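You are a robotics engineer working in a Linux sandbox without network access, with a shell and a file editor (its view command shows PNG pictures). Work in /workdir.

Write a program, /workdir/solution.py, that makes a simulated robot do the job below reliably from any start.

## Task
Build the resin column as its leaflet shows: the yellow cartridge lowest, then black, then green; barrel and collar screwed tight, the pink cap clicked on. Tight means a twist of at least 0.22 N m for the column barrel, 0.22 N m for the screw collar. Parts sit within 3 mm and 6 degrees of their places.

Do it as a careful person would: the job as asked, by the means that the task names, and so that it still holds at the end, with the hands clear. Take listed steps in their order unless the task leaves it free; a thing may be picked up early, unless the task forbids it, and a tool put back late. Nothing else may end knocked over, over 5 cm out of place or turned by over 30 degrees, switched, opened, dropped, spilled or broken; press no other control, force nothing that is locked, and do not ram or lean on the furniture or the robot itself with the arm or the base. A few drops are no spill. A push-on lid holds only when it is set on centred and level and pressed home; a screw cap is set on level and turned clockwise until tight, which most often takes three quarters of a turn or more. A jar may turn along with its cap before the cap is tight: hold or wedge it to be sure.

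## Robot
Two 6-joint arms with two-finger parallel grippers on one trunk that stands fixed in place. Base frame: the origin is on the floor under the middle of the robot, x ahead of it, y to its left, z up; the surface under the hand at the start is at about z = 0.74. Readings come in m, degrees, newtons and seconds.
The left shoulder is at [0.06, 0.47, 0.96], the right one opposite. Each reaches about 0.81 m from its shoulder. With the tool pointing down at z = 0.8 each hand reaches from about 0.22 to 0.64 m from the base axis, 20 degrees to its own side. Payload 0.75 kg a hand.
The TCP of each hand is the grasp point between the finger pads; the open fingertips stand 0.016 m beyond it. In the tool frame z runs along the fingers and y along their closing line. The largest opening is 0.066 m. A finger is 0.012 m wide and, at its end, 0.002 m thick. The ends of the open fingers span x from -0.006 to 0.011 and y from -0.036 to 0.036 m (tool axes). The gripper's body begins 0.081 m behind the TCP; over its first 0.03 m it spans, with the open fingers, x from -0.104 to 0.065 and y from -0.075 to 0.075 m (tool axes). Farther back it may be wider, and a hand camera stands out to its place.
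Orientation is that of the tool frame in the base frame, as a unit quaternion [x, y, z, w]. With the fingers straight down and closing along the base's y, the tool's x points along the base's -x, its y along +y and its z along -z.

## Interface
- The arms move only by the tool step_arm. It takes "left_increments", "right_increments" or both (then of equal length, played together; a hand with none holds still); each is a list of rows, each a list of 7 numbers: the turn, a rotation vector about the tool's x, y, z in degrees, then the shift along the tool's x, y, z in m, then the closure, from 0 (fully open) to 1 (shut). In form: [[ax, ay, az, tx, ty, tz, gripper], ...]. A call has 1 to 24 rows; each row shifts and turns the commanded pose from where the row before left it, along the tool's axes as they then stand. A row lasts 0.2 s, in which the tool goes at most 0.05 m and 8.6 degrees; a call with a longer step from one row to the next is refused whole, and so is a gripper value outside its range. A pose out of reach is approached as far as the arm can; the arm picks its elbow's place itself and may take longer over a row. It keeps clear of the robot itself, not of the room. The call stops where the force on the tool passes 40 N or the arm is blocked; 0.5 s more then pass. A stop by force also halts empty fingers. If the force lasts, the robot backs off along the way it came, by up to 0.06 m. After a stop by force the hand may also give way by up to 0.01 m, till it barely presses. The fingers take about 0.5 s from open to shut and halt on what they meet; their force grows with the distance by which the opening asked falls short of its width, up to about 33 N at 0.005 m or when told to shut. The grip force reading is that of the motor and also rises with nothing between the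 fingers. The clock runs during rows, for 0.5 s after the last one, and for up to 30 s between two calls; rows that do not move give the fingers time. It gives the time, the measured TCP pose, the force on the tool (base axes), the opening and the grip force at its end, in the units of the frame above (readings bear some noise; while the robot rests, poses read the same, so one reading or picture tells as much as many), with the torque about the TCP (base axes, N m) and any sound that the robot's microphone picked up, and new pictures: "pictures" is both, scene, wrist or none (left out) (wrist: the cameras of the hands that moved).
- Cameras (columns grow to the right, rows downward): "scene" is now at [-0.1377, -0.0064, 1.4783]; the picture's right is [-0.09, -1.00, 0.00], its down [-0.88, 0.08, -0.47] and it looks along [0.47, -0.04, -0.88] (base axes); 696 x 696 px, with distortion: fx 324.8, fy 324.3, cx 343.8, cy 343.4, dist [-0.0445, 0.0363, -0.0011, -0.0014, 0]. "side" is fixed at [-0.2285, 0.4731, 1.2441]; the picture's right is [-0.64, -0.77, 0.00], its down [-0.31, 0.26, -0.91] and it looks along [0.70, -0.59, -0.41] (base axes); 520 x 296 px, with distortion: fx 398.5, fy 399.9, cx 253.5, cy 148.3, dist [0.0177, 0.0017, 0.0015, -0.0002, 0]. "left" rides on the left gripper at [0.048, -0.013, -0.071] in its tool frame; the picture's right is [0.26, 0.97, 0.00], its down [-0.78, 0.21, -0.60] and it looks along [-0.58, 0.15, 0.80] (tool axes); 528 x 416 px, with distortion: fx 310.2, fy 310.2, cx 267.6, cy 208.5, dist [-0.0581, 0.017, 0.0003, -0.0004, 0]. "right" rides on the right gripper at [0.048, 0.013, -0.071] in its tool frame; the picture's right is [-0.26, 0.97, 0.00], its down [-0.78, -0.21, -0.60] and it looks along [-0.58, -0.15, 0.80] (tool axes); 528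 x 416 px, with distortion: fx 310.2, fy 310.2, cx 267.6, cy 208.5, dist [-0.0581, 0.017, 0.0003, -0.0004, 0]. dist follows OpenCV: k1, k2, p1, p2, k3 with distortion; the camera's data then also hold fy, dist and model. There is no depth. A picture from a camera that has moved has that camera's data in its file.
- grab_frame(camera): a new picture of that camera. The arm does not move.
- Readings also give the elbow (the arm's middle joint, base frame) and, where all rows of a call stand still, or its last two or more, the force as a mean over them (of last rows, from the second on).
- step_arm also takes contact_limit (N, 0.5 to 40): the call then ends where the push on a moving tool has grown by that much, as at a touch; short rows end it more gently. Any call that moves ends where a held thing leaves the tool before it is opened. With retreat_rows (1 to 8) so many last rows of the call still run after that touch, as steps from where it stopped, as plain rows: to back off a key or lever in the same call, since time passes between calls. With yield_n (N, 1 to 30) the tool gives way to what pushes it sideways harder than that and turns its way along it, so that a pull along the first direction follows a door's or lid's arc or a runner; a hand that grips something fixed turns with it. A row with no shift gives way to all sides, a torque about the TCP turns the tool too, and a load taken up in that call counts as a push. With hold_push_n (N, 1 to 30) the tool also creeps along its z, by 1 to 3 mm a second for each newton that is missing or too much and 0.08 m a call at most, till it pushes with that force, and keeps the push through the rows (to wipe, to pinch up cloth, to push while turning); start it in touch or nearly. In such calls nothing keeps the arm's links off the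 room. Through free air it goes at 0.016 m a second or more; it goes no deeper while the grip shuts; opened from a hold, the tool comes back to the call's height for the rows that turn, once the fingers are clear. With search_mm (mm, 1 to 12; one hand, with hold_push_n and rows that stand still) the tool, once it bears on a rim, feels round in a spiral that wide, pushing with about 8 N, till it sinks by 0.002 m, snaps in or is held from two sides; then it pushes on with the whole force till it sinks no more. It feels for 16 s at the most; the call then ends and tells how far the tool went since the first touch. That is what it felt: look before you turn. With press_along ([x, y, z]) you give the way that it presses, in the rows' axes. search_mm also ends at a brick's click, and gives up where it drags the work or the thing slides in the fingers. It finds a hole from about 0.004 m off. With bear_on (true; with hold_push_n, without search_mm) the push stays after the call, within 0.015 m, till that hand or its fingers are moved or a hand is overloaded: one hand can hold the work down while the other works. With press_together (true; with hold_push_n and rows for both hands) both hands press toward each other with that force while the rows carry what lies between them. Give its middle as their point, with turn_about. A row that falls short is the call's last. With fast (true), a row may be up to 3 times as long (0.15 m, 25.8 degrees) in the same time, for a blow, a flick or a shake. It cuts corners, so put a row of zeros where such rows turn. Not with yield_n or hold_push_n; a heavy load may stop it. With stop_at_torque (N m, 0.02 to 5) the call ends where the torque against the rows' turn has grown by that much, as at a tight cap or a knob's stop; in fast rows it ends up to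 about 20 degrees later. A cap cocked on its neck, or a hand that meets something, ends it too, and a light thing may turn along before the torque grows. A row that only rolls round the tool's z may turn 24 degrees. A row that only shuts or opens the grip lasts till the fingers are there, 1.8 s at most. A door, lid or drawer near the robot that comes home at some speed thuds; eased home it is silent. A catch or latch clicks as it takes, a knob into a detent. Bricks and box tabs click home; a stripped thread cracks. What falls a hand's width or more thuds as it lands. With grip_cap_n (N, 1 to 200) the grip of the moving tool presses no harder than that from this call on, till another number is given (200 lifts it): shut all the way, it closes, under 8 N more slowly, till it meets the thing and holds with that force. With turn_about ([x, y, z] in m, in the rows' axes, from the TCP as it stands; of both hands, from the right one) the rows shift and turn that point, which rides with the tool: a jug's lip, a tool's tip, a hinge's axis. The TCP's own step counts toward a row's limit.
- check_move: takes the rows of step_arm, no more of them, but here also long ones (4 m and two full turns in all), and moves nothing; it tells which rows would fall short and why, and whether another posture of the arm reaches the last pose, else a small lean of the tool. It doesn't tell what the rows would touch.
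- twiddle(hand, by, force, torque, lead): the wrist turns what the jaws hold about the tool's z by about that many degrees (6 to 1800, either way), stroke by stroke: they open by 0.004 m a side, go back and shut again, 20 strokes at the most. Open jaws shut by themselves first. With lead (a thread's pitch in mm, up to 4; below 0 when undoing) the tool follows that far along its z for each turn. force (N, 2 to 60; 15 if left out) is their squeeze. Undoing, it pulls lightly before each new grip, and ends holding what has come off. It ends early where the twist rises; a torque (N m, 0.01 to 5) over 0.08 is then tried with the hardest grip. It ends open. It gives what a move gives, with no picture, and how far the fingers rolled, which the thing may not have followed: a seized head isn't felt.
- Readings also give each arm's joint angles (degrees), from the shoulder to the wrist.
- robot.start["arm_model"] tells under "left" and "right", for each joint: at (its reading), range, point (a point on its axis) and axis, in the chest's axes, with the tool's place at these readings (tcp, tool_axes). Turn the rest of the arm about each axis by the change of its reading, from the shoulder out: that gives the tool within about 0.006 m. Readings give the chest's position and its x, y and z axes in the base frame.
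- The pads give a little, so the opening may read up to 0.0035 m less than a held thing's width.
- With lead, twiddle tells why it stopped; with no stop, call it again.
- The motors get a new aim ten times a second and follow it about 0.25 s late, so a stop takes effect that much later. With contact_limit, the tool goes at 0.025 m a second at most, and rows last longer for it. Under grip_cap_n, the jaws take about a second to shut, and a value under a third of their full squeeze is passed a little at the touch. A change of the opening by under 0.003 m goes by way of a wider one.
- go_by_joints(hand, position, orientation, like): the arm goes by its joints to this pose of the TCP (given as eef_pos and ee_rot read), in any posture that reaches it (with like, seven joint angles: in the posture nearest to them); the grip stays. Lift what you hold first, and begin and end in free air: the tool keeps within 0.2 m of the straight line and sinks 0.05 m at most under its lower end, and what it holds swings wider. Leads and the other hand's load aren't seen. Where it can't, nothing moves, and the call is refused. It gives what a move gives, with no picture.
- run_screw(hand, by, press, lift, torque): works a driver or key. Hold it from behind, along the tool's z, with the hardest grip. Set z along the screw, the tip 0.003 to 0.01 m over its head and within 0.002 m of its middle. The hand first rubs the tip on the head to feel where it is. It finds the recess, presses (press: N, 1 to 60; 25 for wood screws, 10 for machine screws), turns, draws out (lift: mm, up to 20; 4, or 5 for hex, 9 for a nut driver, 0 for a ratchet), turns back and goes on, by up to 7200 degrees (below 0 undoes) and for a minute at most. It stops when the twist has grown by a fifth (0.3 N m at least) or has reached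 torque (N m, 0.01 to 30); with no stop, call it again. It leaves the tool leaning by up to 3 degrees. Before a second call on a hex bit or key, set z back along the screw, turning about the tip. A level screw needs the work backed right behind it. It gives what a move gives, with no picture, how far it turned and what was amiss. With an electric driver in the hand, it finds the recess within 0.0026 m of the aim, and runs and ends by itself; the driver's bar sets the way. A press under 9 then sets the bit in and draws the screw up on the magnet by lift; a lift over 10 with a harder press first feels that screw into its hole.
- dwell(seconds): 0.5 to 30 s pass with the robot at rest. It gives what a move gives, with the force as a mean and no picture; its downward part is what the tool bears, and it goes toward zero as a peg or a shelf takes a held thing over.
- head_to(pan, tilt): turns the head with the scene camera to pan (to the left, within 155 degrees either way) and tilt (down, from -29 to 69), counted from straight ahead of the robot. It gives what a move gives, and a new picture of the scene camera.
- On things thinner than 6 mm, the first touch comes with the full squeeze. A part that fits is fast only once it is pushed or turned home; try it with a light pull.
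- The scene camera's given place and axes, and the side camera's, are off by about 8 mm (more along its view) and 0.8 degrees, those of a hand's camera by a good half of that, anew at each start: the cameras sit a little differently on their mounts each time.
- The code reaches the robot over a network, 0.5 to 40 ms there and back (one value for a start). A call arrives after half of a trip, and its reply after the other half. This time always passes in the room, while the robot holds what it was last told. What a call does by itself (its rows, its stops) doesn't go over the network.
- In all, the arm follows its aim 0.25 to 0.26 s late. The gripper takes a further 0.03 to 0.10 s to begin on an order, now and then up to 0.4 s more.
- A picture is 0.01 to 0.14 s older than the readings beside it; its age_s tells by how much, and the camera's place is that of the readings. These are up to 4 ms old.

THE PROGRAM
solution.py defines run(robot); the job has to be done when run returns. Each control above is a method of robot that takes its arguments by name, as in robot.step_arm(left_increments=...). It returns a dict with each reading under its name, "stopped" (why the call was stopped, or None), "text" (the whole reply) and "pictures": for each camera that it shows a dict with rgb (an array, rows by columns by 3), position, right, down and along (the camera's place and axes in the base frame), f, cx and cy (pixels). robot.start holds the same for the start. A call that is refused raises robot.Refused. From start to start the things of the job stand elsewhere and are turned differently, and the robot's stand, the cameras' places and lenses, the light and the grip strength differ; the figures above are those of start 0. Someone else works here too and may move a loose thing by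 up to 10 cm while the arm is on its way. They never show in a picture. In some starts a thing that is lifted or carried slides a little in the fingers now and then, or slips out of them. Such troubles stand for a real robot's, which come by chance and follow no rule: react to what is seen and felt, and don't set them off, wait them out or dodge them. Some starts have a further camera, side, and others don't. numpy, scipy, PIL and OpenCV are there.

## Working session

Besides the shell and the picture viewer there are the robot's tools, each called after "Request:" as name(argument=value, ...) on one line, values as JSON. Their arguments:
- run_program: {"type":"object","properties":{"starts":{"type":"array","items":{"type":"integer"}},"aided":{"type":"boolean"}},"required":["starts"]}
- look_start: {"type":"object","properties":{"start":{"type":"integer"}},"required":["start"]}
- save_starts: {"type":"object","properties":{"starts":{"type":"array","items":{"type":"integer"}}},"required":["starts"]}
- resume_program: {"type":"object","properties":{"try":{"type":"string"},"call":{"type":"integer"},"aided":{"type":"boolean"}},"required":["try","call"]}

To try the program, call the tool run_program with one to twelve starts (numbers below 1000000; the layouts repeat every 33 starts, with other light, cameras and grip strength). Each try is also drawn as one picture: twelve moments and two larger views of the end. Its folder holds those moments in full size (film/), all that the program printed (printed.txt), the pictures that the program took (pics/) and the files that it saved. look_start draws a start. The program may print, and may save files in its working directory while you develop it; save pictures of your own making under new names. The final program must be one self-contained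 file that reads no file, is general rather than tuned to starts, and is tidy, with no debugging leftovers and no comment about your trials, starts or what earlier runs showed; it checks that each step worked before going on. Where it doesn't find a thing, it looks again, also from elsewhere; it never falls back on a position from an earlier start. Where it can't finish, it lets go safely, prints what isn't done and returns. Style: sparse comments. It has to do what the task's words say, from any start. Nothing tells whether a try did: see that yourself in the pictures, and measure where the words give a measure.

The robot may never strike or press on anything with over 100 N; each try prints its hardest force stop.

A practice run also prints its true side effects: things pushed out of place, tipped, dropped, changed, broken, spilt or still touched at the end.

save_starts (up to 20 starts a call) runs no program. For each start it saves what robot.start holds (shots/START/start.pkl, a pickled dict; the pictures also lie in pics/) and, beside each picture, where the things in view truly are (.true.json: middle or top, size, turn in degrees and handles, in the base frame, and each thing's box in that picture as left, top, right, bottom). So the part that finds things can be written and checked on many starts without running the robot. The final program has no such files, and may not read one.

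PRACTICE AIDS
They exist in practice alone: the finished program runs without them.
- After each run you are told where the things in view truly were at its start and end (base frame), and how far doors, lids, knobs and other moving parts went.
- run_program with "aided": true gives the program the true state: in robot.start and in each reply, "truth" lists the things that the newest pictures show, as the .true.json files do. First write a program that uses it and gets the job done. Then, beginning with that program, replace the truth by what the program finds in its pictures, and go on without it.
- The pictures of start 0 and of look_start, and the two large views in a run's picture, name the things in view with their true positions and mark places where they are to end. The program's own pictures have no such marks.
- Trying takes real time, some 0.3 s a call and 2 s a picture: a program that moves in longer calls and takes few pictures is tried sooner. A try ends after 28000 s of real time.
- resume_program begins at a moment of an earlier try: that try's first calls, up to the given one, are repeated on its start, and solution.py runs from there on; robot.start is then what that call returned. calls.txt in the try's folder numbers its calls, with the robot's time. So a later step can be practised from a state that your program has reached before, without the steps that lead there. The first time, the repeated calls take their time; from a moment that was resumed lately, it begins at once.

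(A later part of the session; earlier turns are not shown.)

```bash
cd /workdir; cat src/g_look.py src/h_job.py
```

```text
CELL = 2.5


def best(matches):
    return max(matches, key=lambda match: match.score, default=Match(0, None))


def plane(T, xs, ys):
    return put(T, np.stack(np.meshgrid(np.arange(*xs, CELL), np.arange(*ys, CELL), [0], indexing='ij'), -1)[:, :, 0])


def stencil(reach):
    k = np.arange(-int(reach / CELL) - 2, int(reach / CELL) + 3) * CELL
    return np.meshgrid(k, k, indexing='ij')


def average(image, weights):
    return cv2.filter2D(image.astype(np.float32), -1, (weights / weights.sum()).astype(np.float32))


def ring_votes(rgb, radius):
    a, b = stencil(radius)
    r = np.hypot(a, b) + 1e-6
    ring = np.exp(-((r - radius) / CELL) ** 2)
    kernels = np.array([(b / r) ** 2 - .3, 2 * a * b / r ** 2, (a / r) ** 2 - .3]) * ring / ring.sum()
    return sum(cv2.filter2D(s, -1, k.astype(np.float32)) for s, k in zip(slopes(rgb, .7), kernels))


def peaks(score, grid, count):
    score, spots = score.copy(), []
    for _ in range(count):
        spots.append(grid[np.unravel_index(score.argmax(), score.shape)])
        score[np.linalg.norm(grid[..., :2] - spots[-1][:2], axis=-1) < 20] = -1
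    return spots


def find_foot(picture, around, reach):
    """The foot within reach of a point: a dark square with a bright ring over it."""
    grid = plane(frame(around), (-reach - 100, reach + 100), (-reach - 100, reach + 100))
    plate, rim = (np.log(picture.sample(picture.pixels(put(inv(picture.pose), grid + z * UP))[0]).mean(2) + 6)
                  for z in (PLATE_TOP, RIM))
    r = np.hypot(*stencil(95))
    dark = average(plate, abs(r - 85) < 8) - average(plate, abs(r - 46) < 6)
    bright = average(rim, abs(r - 22) < 3) - average(rim, abs(r - 31) < 3)
    inside = picture.shows(put(inv(picture.pose), grid + RIM * UP))[1] & (np.linalg.norm(grid - around, axis=-1) < reach)
    return best(fit(FOOT, [picture], frame(spot, rot([0, 0, yaw])), [8, 8, 2, .1, .1, 8], (5, 3, 2))
                for spot in peaks((bright + dark.clip(None, .3)) * inside, grid, 4) for yaw in range(-36, 46, 12))


def board_grey(pictures, board):
    grid, samples = plane(board, (-150, 90), (-250, 250))[::4, ::4].reshape(-1, 3), []
    for picture in pictures:
        uv, ok = picture.shows(put(inv(picture.pose), grid))
        samples.append(picture.sample(uv[None])[0, ok])
    return np.median(np.concatenate(samples), 0)


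def likeness(part, T, views, others):
    """How well the colours of the part at T match the pictures, from 0 to 1."""
    points, normals = part.shape.skin
    lid = (points[:, 2] == part.shape.height) & (part.shape is CARTRIDGE)
    sums = np.zeros((2, 2))
    for picture in views:
        C = inv(picture.pose) @ T
        eye = inv(C)[:3, 3]
        uv, ok = picture.shows(put(C, points), others=others)
        ok &= ((unit(eye - points) * normals).sum(1) > .25) & ~part.shape.hides(points + .1 * normals, eye, 0)
        match = np.where(lid, picture.painted(uv[None], 'white')[0], picture.painted(uv[None], part.paint)[0])
        sums += [[match[ok & kind].sum(), (ok & kind).sum()] for kind in (~lid, lid)]
    return ((sums[:, 0] + [.5, 4]) / (sums[:, 1] + [3, 4])).prod()


def overflow(part, T, views):
    """The share of the silhouette round which the part's colour goes on."""
    shares = [0]
    for picture in views:
        uv, ok = picture.pixels(put(inv(picture.pose) @ T, part.shape.rims))
        if ok.all():
            hull = cv2.convexHull(uv.astype(np.float32))[:, 0]
            sides = np.roll(hull, -1, 0) - hull
            outside = hull + sides / 2 + 2.5 * unit(sides)[:, ::-1] * [1, -1]
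            shares.append(np.average(picture.painted(outside[None], part.paint)[0], weights=np.hypot(*sides.T)))
    return sum(shares) / max(1, len(shares) - 1)


def marked(shape, T, views):
    """The weight of evidence that the shape's marks are where the pose puts them."""
    total = 0
    for picture, (light, dark, contrast) in product(views, shape.marks):
        C, tones, ok = inv(picture.pose) @ T, [], True
        eye = inv(C)[:3, 3]
        for r, z in (light, dark):
            points = circle(r, z, 16)[0]
            normals = circle(1, 0, 16)[0] if 0 < z < shape.height else np.sign(z - 1) * UP
            uv, shown = picture.shows(put(C, points))
            ok &= shown & ((unit(eye - points) * normals).sum(1) > .3)
            tones.append(picture.sample(uv[None], picture.tones)[0, :, 2])
        total += ((tones[0] - tones[1]) / contrast - .5).clip(-.5, .5)[ok].sum()
    return total


class Finder:
    """Finds loose parts in pictures of the hand cameras."""

    def __init__(self, room):
        self.room = room

    def others(self, part, point):
        near = [(p.shape, p.pose) for p in self.room.parts
                if p is not part and p.pose is not None and not p.thin and np.linalg.norm(p.centre - point) < 150]
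        return [(PEDESTAL, self.room.foot)] + near

    def candidates(self, part, views):
        """Places where the part's colour or its top edge shows."""
        grid = plane(self.room.board, (-260, 170), (-330, 330))
        grid[..., 2] = self.room.floor(grid) + 5 * part.thin
        radius, height = part.shape.rings[0]
        r, size = np.hypot(*stencil(radius + 20)), part.shape.radius
        votes, weights = np.zeros((2, 2, *grid.shape[:2]))
        for picture, (k, z) in product(views, enumerate((min(height / 2, 15), height))):
            uv, ok = picture.shows(put(inv(picture.pose), grid + z * UP), others=[(PEDESTAL, self.room.foot)])
            weight = average(ok, r < size + 3) ** 2
            if k:
                vote = ring_votes(picture.sample(uv), radius)
            else:
                paint = picture.painted(uv, part.paint) * ok
                vote = average(paint, r < size) - 2.5 * average(paint, abs(r - size - 14) < 4)
            votes[k] += weight * vote
            weights[k] += weight
        taken = self.room.posts([part])
        free = (np.linalg.norm(grid[..., None, :2] - taken[:, :2], axis=-1) > taken[:, 2]).all(-1)
        x, y, _ = np.moveaxis(put(inv(self.room.board), grid), -1, 0)
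        likely = np.where((abs(x + 50) < 185) & (abs(y) < 270), 1, .4)
        return [peaks(score * free * likely, grid, 4) for score in votes / (weights + .7)]

    def rested(self, part, point, R):
        T = frame(point, R) @ upright(-part.shape.height / 2)
        return frame((self.room.floor(point) - put(T, part.shape.rims)[:, 2].min()) * UP) @ T

    def match(self, part, views, T, bands=(8, 5, 3, 2), sway=15):
        others = self.others(part, T[:3, 3])
        agreement, T = fit(part.shape, views, T, [6, 6, 6, sway, sway, .01], bands, others)
        rims = put(T, part.shape.rims)
        afloat, sunk = ((rims[:, 2] - self.room.floor(rims, margin)).min() for margin in (4, -4))
        resting = np.exp(-(max(afloat - 3 - 10 * part.thin, -sunk - 3, 0) / 5) ** 2)
        colours = np.sqrt(likeness(part, T, views, others)) * (1 - overflow(part, T, views))
        return Match(agreement * colours * resting, T)

    def seeing(self, views, point):
        probes = point + circle(15, 15, 8)[0]
        return [p for p in views if p.shows(put(inv(p.pose), probes))[1].sum() >= 4][-5:]

    def standing(self, part, views, point):
        views = self.seeing(views, point)
        return best(self.match(part, views, frame(lift * UP) @ self.rested(part, point, np.eye(3)), sway=.1)
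                    for lift in [0, 10][:1 + part.thin])

    def any_way(self, part, views, point):
        """The best of all ways to lie, lean or stand near the point."""
        views, shape = self.seeing(views, point), part.shape
        if not views:
            return best([])
        band = int(np.clip(2600 / np.linalg.norm(views[-1].pose[:3, 3] - point), 6, 18))
        bands = (band, band // 2, 4)
        axes = [(0, 0), (0, 180), *product(range(0, 360, 45), (25, 55, 120)), *product(range(0, 360, 30), [90])]
        rough = [self.match(part, views[-3:], self.rested(part, point, rot([0, 0, yaw]) @ rot([0, tilt, 0])), bands)
                 for yaw, tilt in axes]
        found = best(self.match(part, views, m.pose, (6, 3, 2)) for m in sorted(rough, key=lambda m: -m.score)[:6])
        for nudge in np.random.default_rng(1).normal(size=(20, 6)) * [2.5, 2.5, 2, 15, 15, 0]:
            found = best([found, self.match(part, views, frame(nudge[:3]) @ shape.turned(found.pose, nudge[3:]), (9, 5, 2))])
        ends = [found.pose, shape.turned(found.pose, [0, 180, 0])]
        if shape.marks:
            return self.match(part, views, max(ends, key=lambda T: marked(shape, T, views)), (3, 2))
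        return found._replace(pose=min(ends, key=tilt_of)) if part.thin else found


class Setback(Exception):
    pass


class Job:
    def __init__(self, robot):
        self.robot = robot
        self.arms = [Arm(robot, name) for name in SHOULDER]
        self.parts = [Part(name) for name in SEATS]
        self.room = Room(self.parts, None)
        self.planner = Planner(self.arms, self.room)
        self.active = None

    def park(self, arm):
        side = np.sign(SHOULDER[arm.name][1])
        T = frame([330, side * 400, 1030], lean(-15 * side, 10))
        arm.go(*([T] if self.room.foot is None else self.room.route(arm, T)), speed=220)

    def use(self, arm):
        if self.active not in (None, arm):
            self.park(self.active)
        self.active = arm

    def view(self, arm, target, distance, swing=0, tilt=0, roll=0):
        """A hand camera's picture of the target, from as near to the asked side as the arm gets."""
        self.use(arm)
        posts, balls = self.room.posts(), hand_spheres(FULL_OPENING)
        for farther, more in sorted(product(range(0, 300, 10), range(0, 60, 5)), key=lambda c: c[0] + 4 * c[1]):
            R = lean(bearing(arm.name, target) + swing, min(tilt + more, 35)) @ rot([0, 0, roll])
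            C = frame(R=R) @ arm.mount
            T = frame(target - C[:3, :3] @ [0, -.2, 1] * (distance + farther) - C[:3, 3], R)
            if stretch(arm.name, T) < 588 and min(self.room.clearance(arm, T, balls, posts)[:2]) > 20:
                break
        return arm.go(*self.room.route(arm, arm.within(T)), speed=200, look=True)

    def calibrate(self, arm):
        self.use(arm)
        side = np.sign(SHOULDER[arm.name][1])
        picture = arm.go(frame([560, side * 330, 1130], lean(-10 * side, 55)), speed=220, look=True)
        self.calibration.add(picture, picture.fingers, 30)
        picture = arm.open(36, look=True)
        self.calibration.add(picture, picture.fingers, 30)
        arm.closure, seen = 0., 0
        for distance, swing, tilt, roll in ((260, 0, 0, 0), (150, 0, 5, 0), (150, 40, 20, 0), (150, 0, 15, 70),
                                            (150, 0, 30, 0), (150, -40, 20, 0), (150, 0, 15, -70)):
            picture = self.view(arm, put(self.room.foot, [0, 0, 45]), distance, swing, tilt, roll)
            ok = self.calibration.add(picture, FOOT, (80, 50, 50, 15)[min(seen, 3)])
            seen += ok
            log('calib', ok, arm.errors)
            self.room.foot = self.room.board = self.calibration.foot
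        return seen

    def column(self, count=3):
        """The outside of the column so far, or of its topmost parts."""
        layers = [(FOOT, 0)] + [(part.shape, part.seat) for part in self.parts if part.fitted and part.outer]
        return (Foot if len(layers) <= count else Shape).stack(layers[-count:])

    def refine(self, part, views):
        picture, camera = views[-1]
        prior = part.pose
        if len(views) == 1:
            C = picture.shift(part.shape, inv(camera) @ part.pose, 25)
            ray = put(camera @ C, [0, 0, part.shape.height / 2]) - camera[:3, 3]
            prior = frame(camera[:3, 3] + ray * (part.centre[2] - camera[2, 3]) / ray[2] - part.centre) @ part.pose
        new, agree = fit(part.shape, views, prior, [3, 3, .7, .3, .3, .01], (6, 3, 2))
        log('seen', part.name, new[:3, 3], new[:3, 3] - part.pose[:3, 3], agree, truth(part.name))
        part.pose = new

    def pick(self, part, move):
        arm, hold, views = move.arm, part.hold(move.azimuth, move.tilt), []
        self.use(arm)
        for lift in (45, 18):
            T = arm.within(frame(lift * UP) @ part.pose @ hold)
            picture = arm.go(*([T] if views else self.room.route(arm, T)), speed=100 if views else 200, look=True)
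            views.append((picture, picture.pose))
            self.refine(part, views)
            arm.spread(part.opening)
        T = part.pose @ hold
        arm.go(frame(3 * UP) @ T, T, speed=40)
        c = STATE['calls']
        arm.settle([0, 0, TIP], put(T, [0, 0, TIP]), 1.2, .5 if part.thin else 1.2)
        log('at part', STATE['calls'] - c, unstep(inv(T) @ arm.pose))
        arm.shut(part.force)
        arm.held, arm.grasp = part, inv(arm.pose) @ part.pose @ upright(0, move.azimuth)
        arm.grasp[1, 3] = 0
        self.check_hold(arm)
        self.gauge(arm, arm.go(arm.within(frame(25 * UP) @ arm.pose), speed=60, look=True))

    def check_hold(self, arm):
        if abs(arm.opening - arm.held.width + 1) > 3.5:
            raise Setback('the %s is not in the fingers' % arm.held.name)

    def gauge(self, arm, picture):
        """Measures how the held part sits in the fingers."""
        self.check_hold(arm)
        new, agree = fit(arm.held.shape, [(picture, arm.mount)], arm.grasp, [1, 1, .7, 1, 1, .01], (6, 3, 2))
        log('in hand', unstep(inv(arm.grasp) @ new), agree, arm.opening, truth(arm.held.name))
        arm.grasp = new

    def goal(self, arm, z, turn=0):
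        """The tool's pose that has the held part's underside z over the foot's, on the column's axis."""
        return self.axis @ upright(z, turn) @ inv(arm.grasp)

    def offset(self, arm):
        T = inv(self.axis) @ arm.pose @ arm.grasp
        return np.r_[T[:3, 3], np.degrees(T[:2, 2])]

    def align(self, arm, heights, turn):
        """Brings the held part over the column, measuring both with the same camera."""
        base = self.axis = self.room.foot @ upright(0, turn)
        shape, views = self.column(1 if arm.held.name != 'luer cap' else 2), []
        for z in heights:
            T = self.goal(arm, z)
            picture = arm.go(*([T] if views else self.room.route(arm, T)), speed=40 if views else 140, look=True)
            self.gauge(arm, picture)
            views.append((picture, picture.pose))
            found, agreement = fit(shape, views, self.axis @ upright(0, -turn), [1.5, 1.5, .3, .05, .05, .3], (5, 3, 2),
                                   prior=self.room.foot)
            self.axis = found @ upright(0, turn)
            log('target', unstep(inv(self.room.foot) @ found), agreement)
            if agreement < .35:
                raise Setback('the column is not where it was')

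    def hover(self, arm, z, level):
        arm.go(self.goal(arm, z), speed=25)
        c = STATE['calls']
        ok = arm.settle(arm.grasp[:3, 3], put(self.axis, [0, 0, z]), level, .8)
        log('hover', z, ok, STATE['calls'] - c, self.offset(arm))

    def enter(self, arm, mouth):
        """Sets the held part on the mouth and stirs it there, pressing lightly, till it sinks in."""
        for attempt in range(4):
            self.hover(arm, mouth + 1.5, .6)
            for radius, push in ((0, 3), (1, 3), (2, 4)):
                ring = circle(radius, 0, 10)[0] if radius else []
                poses = [frame(d) @ self.goal(arm, mouth - 1.5) for d in [np.zeros(3), *ring, np.zeros(3)]]
                arm.follow(poses, push=push, look=True)
                log('stir', radius, self.offset(arm), arm.reply[arm.name + '_force'], truth(arm.held.name))
                if self.offset(arm)[2] < mouth - 2.5:
                    return
            self.gauge(arm, arm.go(self.goal(arm, mouth + 4), speed=25, look=True))
        raise Setback('the %s does not go in' % arm.held.name)

    def sink(self, arm, z):
        """Lowers the held part along the column's axis, as far as z or as it goes."""
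        while True:
            aim = max(z, self.offset(arm)[2] - 5)
            arm.go(self.goal(arm, aim), speed=15, look=True)
            log('sink', aim, self.offset(arm), arm.reply[arm.name + '_force'], truth(arm.held.name))
            if aim == z or self.offset(arm)[2] > aim + 2.5:
                return self.offset(arm)[2]

    def release(self, arm, pose):
        part, arm.held = arm.held, None
        part.pose = pose
        arm.open(part.opening, look=True)
        log('released', truth(part.name))
        picture = arm.go(arm.within(frame(35 * UP) @ arm.pose), speed=70, look=True)
        arm.closure = 0.
        log('after', truth(part.name), truth('column foot'))
        return picture

    def twist(self, arm):
        return arm.reply[arm.name + '_wrist_torque'][2]

    def note(self, arm, tag, *more):
        name = arm.held.name
        log(tag, *more, self.offset(arm), arm.reply[arm.name + '_wrist_torque'], arm.reply[arm.name + '_force'], arm.opening,
            truth(name), TRUTH[name]['yaw'], TRUTH['column foot']['yaw'])

    def screw(self, arm, move):
        """Turns the held part home in strokes, gripping so lightly that the fingers slip before the foot turns."""
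        part, total = arm.held, 0
        for stroke in range(1100 // move.sweep):
            z = max(part.seat, part.seat + 4 - total / 180)
            if stroke:
                arm.spread(part.width + 12)
                back = [self.axis @ upright(z, -a) @ part.hold(0, move.tilt) for a in np.r_[[done] * 2, done:0:-10, 0]]
                arm.follow(back)
                arm.settle([0, 0, TIP], put(back[-1], [0, 0, TIP]), 2, 2)
            arm.shut(450 / part.width)
            arm.grasp = inv(arm.pose) @ self.axis @ upright(z) if stroke else arm.grasp
            for done in np.linspace(0, move.sweep, move.sweep // 45 + 2)[1:]:
                start = done - move.sweep / (move.sweep // 45 + 1)
                arm.follow([self.goal(arm, z - a / 180, -a) for a in np.linspace(start, done, 9)[1:]], push=3, look=True)
                total += done - start
                B = inv(self.axis) @ arm.pose @ arm.grasp
                self.note(arm, 'stroke', total, done + np.degrees(np.arctan2(B[1, 0], B[0, 0])))
                if self.twist(arm) > .14 and self.tighten(arm):
                    return
        raise Setback('the %s does not get tight' % part.name)

    def tighten(self, arm):
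        """Grips hard and twists with a set torque, pressing down so that the foot stays."""
        arm.shut(30)
        first = arm.pose
        for twist in (.25, .35, .4, .4):
            q = arm.q.copy()
            lead = arm.strain(q, [0, 0, TIP], 8, twist)
            arm.play([q + lead / 2] + [q + lead] * 2)
            arm.wait(3, look=True)
            turned = -unstep(inv(self.axis) @ arm.pose @ inv(first) @ self.axis)[5]
            self.note(arm, 'twist', twist, turned)
            torque = self.twist(arm)
            if turned > 15:
                break
        arm.play([arm.q] * 2)
        tight = torque > .3
        if not tight:
            arm.shut(450 / arm.held.width)
        return tight

    def click(self, arm):
        arm.shut(30)
        for push in (4, 8, 12, 17, 22, 28):
            q = arm.q.copy()
            arm.play([q + arm.strain(q, [0, 0, TIP], push + 4)] * 2)
            text = arm.reply['text']
            arm.wait(2, look=True)
            log('push', push, self.offset(arm), arm.reply[arm.name + '_force'], truth(arm.held.name))
            if 'click' in text + arm.reply['text']:
                break
        arm.play([arm.q] * 2)

    def assemble(self, part, move):
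        arm = move.arm
        if part.name == 'screw collar':
            self.align(arm, (200, 180), move.turn)
            self.enter(arm, 167)
        else:
            self.align(arm, (part.mouth + 14, part.mouth + 4), move.turn)
        if part.thin:
            self.hover(arm, part.mouth + .8, .35)
        elif part.name == 'column barrel':
            self.hover(arm, part.mouth + 1, .7)
            self.screw(arm, move)
        else:
            self.enter(arm, part.mouth)
            self.sink(arm, max(part.seat + 3 * part.screwed, part.mouth - 15))
            if part.screwed:
                self.screw(arm, move)
            elif part.name == 'luer cap':
                self.click(arm)
        picture = self.release(arm, self.room.foot @ upright(part.seat))
        part.fitted = True
        if part.screwed:
            picture = self.view(arm, put(self.room.foot, [0, 0, 120]), 190, tilt=25)
            C = picture.shift(self.column(2), inv(picture.pose) @ self.room.foot, 30)
            found, agreement = fit(self.column(2), [(picture, picture.pose)], picture.pose @ C, [5, 5, .3, .05, .05, 3], prior=self.room.foot)
            log('column', unstep(inv(self.room.foot) @ found), agreement)
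            self.room.foot = found

    def set_down(self, part, move):
        arm = move.arm
        self.axis = move.spot @ upright(0, move.turn)
        T = self.goal(arm, 0)
        self.gauge(arm, arm.go(*self.room.route(arm, frame(12 * UP) @ T), speed=140, look=True))
        arm.go(frame(.5 * UP) @ self.goal(arm, 0), speed=20)
        self.release(arm, move.spot)

    def install(self, part):
        for attempt in range(4):
            move = self.planner.plan(part)
            log('plan', part.name, move.arm and move.arm.name, move._replace(arm=None, spot=move.spot is not None))
            self.pick(part, move)
            if move.spot is None:
                return self.assemble(part, move)
            self.set_down(part, move)
```

```bash
cd /workdir; cat dev/dbg.py dev/x3.py dev/x4.py dev/case.py dev/pics.py dev/off.py dev/plantest.py; ls runs | tail -30; ls data
```

```text
import pickle, time
np.set_printoptions(precision=2, suppress=True, linewidth=200)
LOGF = open('log.txt', 'w')
DATA = dict(pics=[], moves=[])
TRUTH = {}
STATE = dict(calls=0, clock=0.)
TN = {'yellow cartridge': 'resin cartridge', 'black cartridge': 'carbon cartridge', 'green cartridge': 'guard cartridge'}


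def log(*a):
    print('[%d %.0f]' % (STATE['calls'], STATE['clock']), *[round(float(x), 2) if isinstance(x, (float, np.floating)) else x for x in a], file=LOGF, flush=True)


def truth(name):
    t = TRUTH.get(TN.get(name, name))
    return t and 'T%s t%s z%s @%d' % ([round(v * 1000) for v in t['centre']], t['tilt'], [round(v * 1000) for v in t['foot_top_z']], t['call'])


class Spy:
    def __init__(self, robot):
        self.robot, self.Refused = robot, robot.Refused
        self.start = robot.start
        self.see(robot.start)

    def see(self, r):
        STATE['clock'] = r.get('clock', STATE['clock'])
        for t in r.get('truth') or []:
            TRUTH[t['name']] = dict(t, call=STATE['calls'])
        extra = [l for l in r.get('text', '').split('\n') if not l.startswith(('clock', 'left', 'right', 'chest', 'head pan'))]
        if r.get('stopped') or (extra and STATE['calls']):
            if r.get('stopped') or any('icture' not in l and l for l in extra):
                log('   REPLY', r.get('stopped'), ' | '.join(l for l in extra if 'icture' not in l)[:300])

    def __getattr__(self, name):
        def call(**kw):
            r = getattr(self.robot, name)(**kw)
            STATE['calls'] += 1
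            self.see(r)
            return r
        return call


_init = Picture.__init__
def _picture(self, data, arm=None):
    _init(self, data, arm)
    self.call = STATE['calls']
    if arm:
        DATA['pics'].append(dict(call=self.call, arm=arm.name, q=self.q, opening=arm.opening, errors=arm.errors.copy(),
                                 held=arm.held and arm.held.name, grasp=None if arm.held is None else arm.grasp.copy()))
Picture.__init__ = _picture
_follow = Arm.follow
def _logged(self, poses, *a, **kw):
    q0 = self.q.copy(); q1 = self.joints(poses[-1]); q2 = self.joints(poses[-2]) if len(poses) > 1 else q0
    r = _follow(self, poses, *a, **kw)
    DATA['moves'].append((STATE['calls'], self.name, q0, q2, q1, self.q.copy(), self.held and self.held.name))
    return r
Arm.follow = _logged


def dump(**kw):
    pickle.dump(dict(DATA, **kw), open('data.pkl', 'wb'))


def true_pose(p):
    t = TRUTH[TN.get(p.name, p.name)]
    c = np.array(t['centre']) * 1000
    R = rot([0, 0, 180]) @ rot([0, t['tilt'], 0]) if t['tilt'] < 80 else rot([0, 0, t['yaw']]) @ rot([0, 90, 0])
    return levelled(frame(c, R if t['tilt'] > 5 else np.eye(3)) @ upright(-p.shape.height / 2))


def begin(job):
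    for a in job.arms[::-1]:
        a.anchor(); job.park(a)
    job.robot.grab_frame(camera='scene')
    c = TRUTH['column foot']['centre']
    old = job.room.foot = frame([c[0] * 1000, c[1] * 1000, 748])
    job.calibration = Calibration(job.arms, old)
    for p in job.parts: p.pose = true_pose(p)
    for arm in job.arms[::-1]:
        job.calibrate(arm)
        side = np.sign(SHOULDER[arm.name][1])
        for x, y in ((-60, 20), (-60, 160)):
            job.view(arm, put(job.room.foot, [x, side * y, 0]), 300, tilt=-15); log('survey')
    for p in job.parts: p.pose = job.room.foot @ inv(old) @ p.pose
    job.room.rails = [[*p.pose[:2, 3], 25] for p in job.parts if p.thin]
    log('foot', job.room.foot[:3, 3])


def run(robot):
    robot = Spy(robot); job = Job(robot)
    try:
        begin(job)
        for part in job.parts:
            job.install(part)
            if np.linalg.norm(np.array(TRUTH[TN.get(part.name, part.name)]['centre'][:2]) - TRUTH['column foot']['centre'][:2]) > .02: break
        job.park(job.active)
    except Exception as e:
        import traceback; log(traceback.format_exc()); print(repr(e)[:200])
    finally:
        dump(foot=job.room.foot)


def run(robot):
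    robot = Spy(robot); job = Job(robot)
    try:
        for a in job.arms[::-1]:
            a.anchor(); job.park(a)
        m = find_foot(Picture(job.robot.head_to(pan=0, tilt=50)['pictures']['scene']), np.array([520, 0, 748.]), 330)
        c = TRUTH['column foot']['centre']
        old = frame([c[0] * 1000, c[1] * 1000, 748])
        log('scene', m.score, unstep(inv(old) @ m.pose))
        job.room.foot = job.room.board = frame([*m.pose[:2, 3], 748], rot([0, 0, unstep(m.pose)[5]]))
        job.calibration = Calibration(job.arms, job.room.foot)
        for arm in job.arms[::-1]:
            job.calibrate(arm)
            side = np.sign(SHOULDER[arm.name][1])
            for x, y in ((-40, 40), (0, 170), (-150, 150)):
                job.view(arm, put(job.room.foot, [x, side * y, 0]), 300, tilt=-15); log('survey')
        DATA['foot'] = job.room.foot; DATA['errors'] = [a.errors for a in job.arms]; DATA['truth'] = dict(TRUTH)
        to = job.room.foot @ inv(old)
        for p in job.parts:
            t = TRUTH[TN.get(p.name, p.name)]
            p.pose = to @ frame(np.array(t['centre']) * 1000 - [0, 0, p.shape.height / 2 - 6 * (t['tilt'] > 5)])
        for p in job.parts:
            if TRUTH[TN.get(p.name, p.name)]['tilt'] > 5:
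                arm = job.arms[int(p.centre[1] < -40)]
                for swing, tilt in ((-50, 0), (0, -25), (50, 0)):
                    job.view(arm, p.centre, 140, swing, tilt); log('close', p.name)
    except Exception as e:
        import traceback; log(traceback.format_exc()); print(repr(e)[:200])
    finally:
        dump()
exec(open('/workdir/dev/pics.py').read())
TN = {'yellow cartridge': 'resin cartridge', 'black cartridge': 'carbon cartridge', 'green cartridge': 'guard cartridge'}
CASES=(4,7,11,12,13,17,20,22,23,25,28,30)
class Case(Run):
    def __init__(s,start):
        Run.__init__(s,f'022_start{start}'); s.foot=s.D['foot']; s.truth=s.D['truth']
        c=s.truth['column foot']['centre']; s.true_foot=frame([c[0]*1000,c[1]*1000,748]); s.to=s.foot@inv(s.true_foot)
        f=glob.glob(f'{folder(s.name)}/pics/00[1-9]_scene.png')[0]
        s.scene_data=json.load(open(f[:-3]+'json')); s.scene_data['rgb']=np.array(Image.open(f).convert('RGB'))
    def views(s,tag):
        out=[]
        for l in s.log:
            if tag in l:
                p=s.pic(int(l[1:].split()[0])); p.arm.errors=s.D['errors'][p.arm.name=='right']; out.append(p)
        return out
    def pose(s,name):
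        t=s.truth[TN.get(name,name)]; c=np.array(t['centre'])*1000
        R=rot([0,0,180])@rot([0,t['tilt'],0]) if t['tilt']<80 else rot([0,0,t['yaw']+90])@rot([0,90,0])
        return s.to@frame(c,R if t['tilt']>5 else np.eye(3))@upright(-SHAPES[name].height/2)
def setup(st):
    c=Case(st); V=c.views('calib')[0::7]+c.views('survey')
    for name in SHOULDER:
        g=board_grey([p for p in V if p.arm.name==name],c.foot); setattr(c,name,g)
    return c,V
_views=Case.views
def _v(s,tag):
    out=_views(s,tag)
    for p in out: p.mount=p.arm.mount; p.arm.grey=getattr(s,p.arm.name,None)
    return out
Case.views=_v
def setup(st):
    c=Case(st); V=c.views('survey')
    for name in SHOULDER: setattr(c,name,board_grey([p for p in V if p.arm.name==name],c.foot))
    return c,c.views('calib')[0::7]+c.views('survey')
def centre(name,T): return put(T,[0,0,SHAPES[name].height/2])
ODD=[(4,'yellow cartridge',180),(4,'black cartridge',180),(7,'screw collar',180),(11,'luer cap',232),(12,'column head',180),(13,'luer cap',191),(17,'black cartridge',180),(20,'luer cap',0),(22,'green cartridge',183),(23,'black cartridge',184),(23,'column head',180),(25,'screw collar',180),(28,'column head',180),(28,'luer cap',-1),(30,'green cartridge',172),(30,'column head',180)]
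def odd_pose(c,n,az):
    tl=c.truth[TN.get(n,n)]['tilt']
    return frame(centre(n,c.pose(n)),rot([0,0,az])@rot([0,tl,0]))@upright(-SHAPES[n].height/2)
def axis_err(A,B): return np.degrees(np.arccos(np.clip(A[:3,2]@B[:3,2],-1,1)))
exec(open('/workdir/dev/off.py').read())
from PIL import Image
import os
def folder(name): return '/workdir/data/'+name if os.path.exists('/workdir/data/'+name) else '/workdir/runs/'+name
class Run:
    def __init__(s, name):
        s.name=name; s.D=pickle.load(open(f'{folder(name)}/data.pkl','rb'))
        s.files=[f for f in sorted(glob.glob(f'{folder(name)}/pics/*.png'),key=lambda f:(int(f.split('/')[-1].split('_')[0]),f)) if '/000_' not in f and 'scene' not in f and 'side' not in f]
        s.log=open(f'{folder(name)}/log.txt').read().split('\n')
    def index(s,call): return next(i for i,p in enumerate(s.D['pics']) if p['call']>=call)
    def find(s,text,n=0): return int([l for l in s.log if text in l][n][1:].split()[0])
    def pic(s,call):
        i=s.index(call); m=s.D['pics'][i]; f=s.files[i]
        d=json.load(open(f[:-3]+'json')); d['rgb']=np.array(Image.open(f).convert('RGB'))
        arm=Arm.__new__(Arm); arm.name=m['arm']; arm.errors=m['errors']; arm.q=m['q']; arm.opening=m['opening']
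        arm.held=m['held'] and Part(m['held']); arm.grasp=m['grasp']
        p=Picture(d,arm); p.meta=m; p.file=f; return p
def crop(p,c,half,size=400,im=None,sc=1):
    im=p.rgb[...,::-1].astype(np.uint8) if im is None else im
    M=np.array([[1,0,0],[0,1,0.]])*size/(2*half*sc); M[:,2]=size/2-(np.array(c)+.5)*size/(2*half)
    return cv2.warpAffine(im,M,(size,size),flags=cv2.INTER_CUBIC)
import pickle,glob,json,sys,time
for _f in sorted(glob.glob('/workdir/src/[a-y]_*.py')): exec(compile(open(_f).read(),_f,'exec'))
np.set_printoptions(precision=2,suppress=True,linewidth=200)
class Fake:
    def __init__(s,start): s.start=start
def overlay(pic,items,sc=2,im=None):
    if im is None: im=cv2.resize(pic.rgb[...,::-1].astype(np.uint8),None,fx=sc,fy=sc,interpolation=cv2.INTER_CUBIC)
    for shape,C in items:
        for u in pic.trace(shape,C)[1]: cv2.circle(im,tuple(np.round(((u+.5)*sc-.5)*16).astype(int)),14,(255,0,255),-1,cv2.LINE_AA,4)
    return im
def sheet(ims,cols,f='/tmp/a.png'):
    H=max(i.shape[0] for i in ims);W=max(i.shape[1] for i in ims)
    M=np.zeros((H*((len(ims)+cols-1)//cols),W*cols,3),np.uint8)
    for k,i in enumerate(ims): M[k//cols*H:k//cols*H+i.shape[0],k%cols*W:k%cols*W+i.shape[1]]=i
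    cv2.imwrite(f,M)
exec(open('/workdir/dev/off.py').read())
TN = {'yellow cartridge': 'resin cartridge', 'black cartridge': 'carbon cartridge', 'green cartridge': 'guard cartridge'}
def load_truth(s):
    T={}
    for f in glob.glob(f'/workdir/shots/{s}/pics/*.true.json'):
        d=json.load(open(f))
        for t in (d if isinstance(d,list) else d.get('things',d)): T[t['name']]=t
    return T
if __name__=='__main__':
  for s in map(int,sys.argv[1:]):
    T=load_truth(s); st=pickle.load(open(f'/workdir/shots/{s}/start.pkl','rb'))
    arms=[Arm(Fake(st),n) for n in SHOULDER]; parts=[Part(n) for n in SEATS]
    c=np.array(T['column foot']['centre'])*1000; room=Room(parts,frame([c[0],c[1],748])); pl=Planner(arms,room)
    for p in parts:
        t=T[TN.get(p.name,p.name)]; c=np.array(t['centre'])*1000
        R=rot([0,0,180])@rot([0,t['tilt'],0]) if t['tilt']<80 else rot([0,0,t['yaw']])@rot([0,90,0])
        p.pose=levelled(frame(c,R)@upright(-p.shape.height/2))
    out=[]; t0=time.time()
    for p in parts:
        for k in range(4):
            m=pl.plan(p)
            if m.cost==np.inf: out.append(p.name[:3]+':NONE'); break
            out.append('%s:%s%d/%.0f%s'%(p.name.split()[-1 if 'col' in p.name[:3] else 0][:3],m.arm.name[0],m.tilt,m.cost,'' if m.spot is None else '>>')+('s%d'%m.sweep if m.sweep else ''))
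            if m.spot is None: break
            p.pose=m.spot
        p.pose=room.foot@upright(p.seat)
    print(s,' '.join(out),'%.0fs'%(time.time()-t0),flush=True)
019_start5
019_start9
020_start33
020_start35
020_start41
020_start48
021_start11
021_start12
021_start13
021_start17
021_start20
021_start22
021_start23
021_start25
021_start28
021_start30
021_start4
021_start7
022_start11
022_start12
022_start13
022_start17
022_start20
022_start22
022_start23
022_start25
022_start28
022_start30
022_start4
022_start7
022_start11
022_start12
022_start13
022_start17
022_start20
022_start22
022_start23
022_start25
022_start28
022_start30
022_start4
022_start7
```

```bash
cd /workdir; ls runs/021*; for d in runs/021_start*; do echo == $d; grep -n -E "collar|cap|twist|push" $d/log.txt | tail -12 | cut -c1-220; done | head -120
```

```text
runs/021_start11:
calls.txt
data.pkl
film.png
log.txt
printed.txt
solution.py

runs/021_start12:
calls.txt
data.pkl
film.png
log.txt
printed.txt
solution.py

runs/021_start13:
calls.txt
data.pkl
film.png
log.txt
printed.txt
solution.py

runs/021_start17:
calls.txt
data.pkl
film.png
log.txt
printed.txt
solution.py

runs/021_start20:
calls.txt
data.pkl
film.png
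log.txt
printed.txt
solution.py

runs/021_start22:
calls.txt
data.pkl
film.png
log.txt
printed.txt
solution.py

runs/021_start23:
calls.txt
data.pkl
film.png
log.txt
printed.txt
solution.py

runs/021_start25:
calls.txt
data.pkl
film.png
log.txt
printed.txt
solution.py

runs/021_start28:
calls.txt
data.pkl
film.png
log.txt
printed.txt
solution.py

runs/021_start30:
calls.txt
data.pkl
film.png
log.txt
printed.txt
solution.py

runs/021_start4:
calls.txt
data.pkl
film.png
log.txt
printed.txt
solution.py

runs/021_start7:
calls.txt
data.pkl
film.png
log.txt
printed.txt
solution.py
== runs/021_start11
22:[35 103] close luer cap
23:[36 107] close luer cap
24:[37 110] close luer cap
== runs/021_start12
== runs/021_start13
22:[36 107] close luer cap
23:[37 111] close luer cap
24:[38 114] close luer cap
== runs/021_start17
== runs/021_start20
22:[35 101] close luer cap
23:[36 105] close luer cap
24:[37 109] close luer cap
== runs/021_start22
== runs/021_start23
== runs/021_start25
22:[35 103] close screw collar
23:[36 106] close screw collar
24:[37 110] close screw collar
== runs/021_start28
25:[39 117] close luer cap
26:[40 120] close luer cap
27:[41 124] close luer cap
== runs/021_start30
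== runs/021_start4
== runs/021_start7
22:[36 106] close screw collar
23:[37 109] close screw collar
24:[38 113] close screw collar
```

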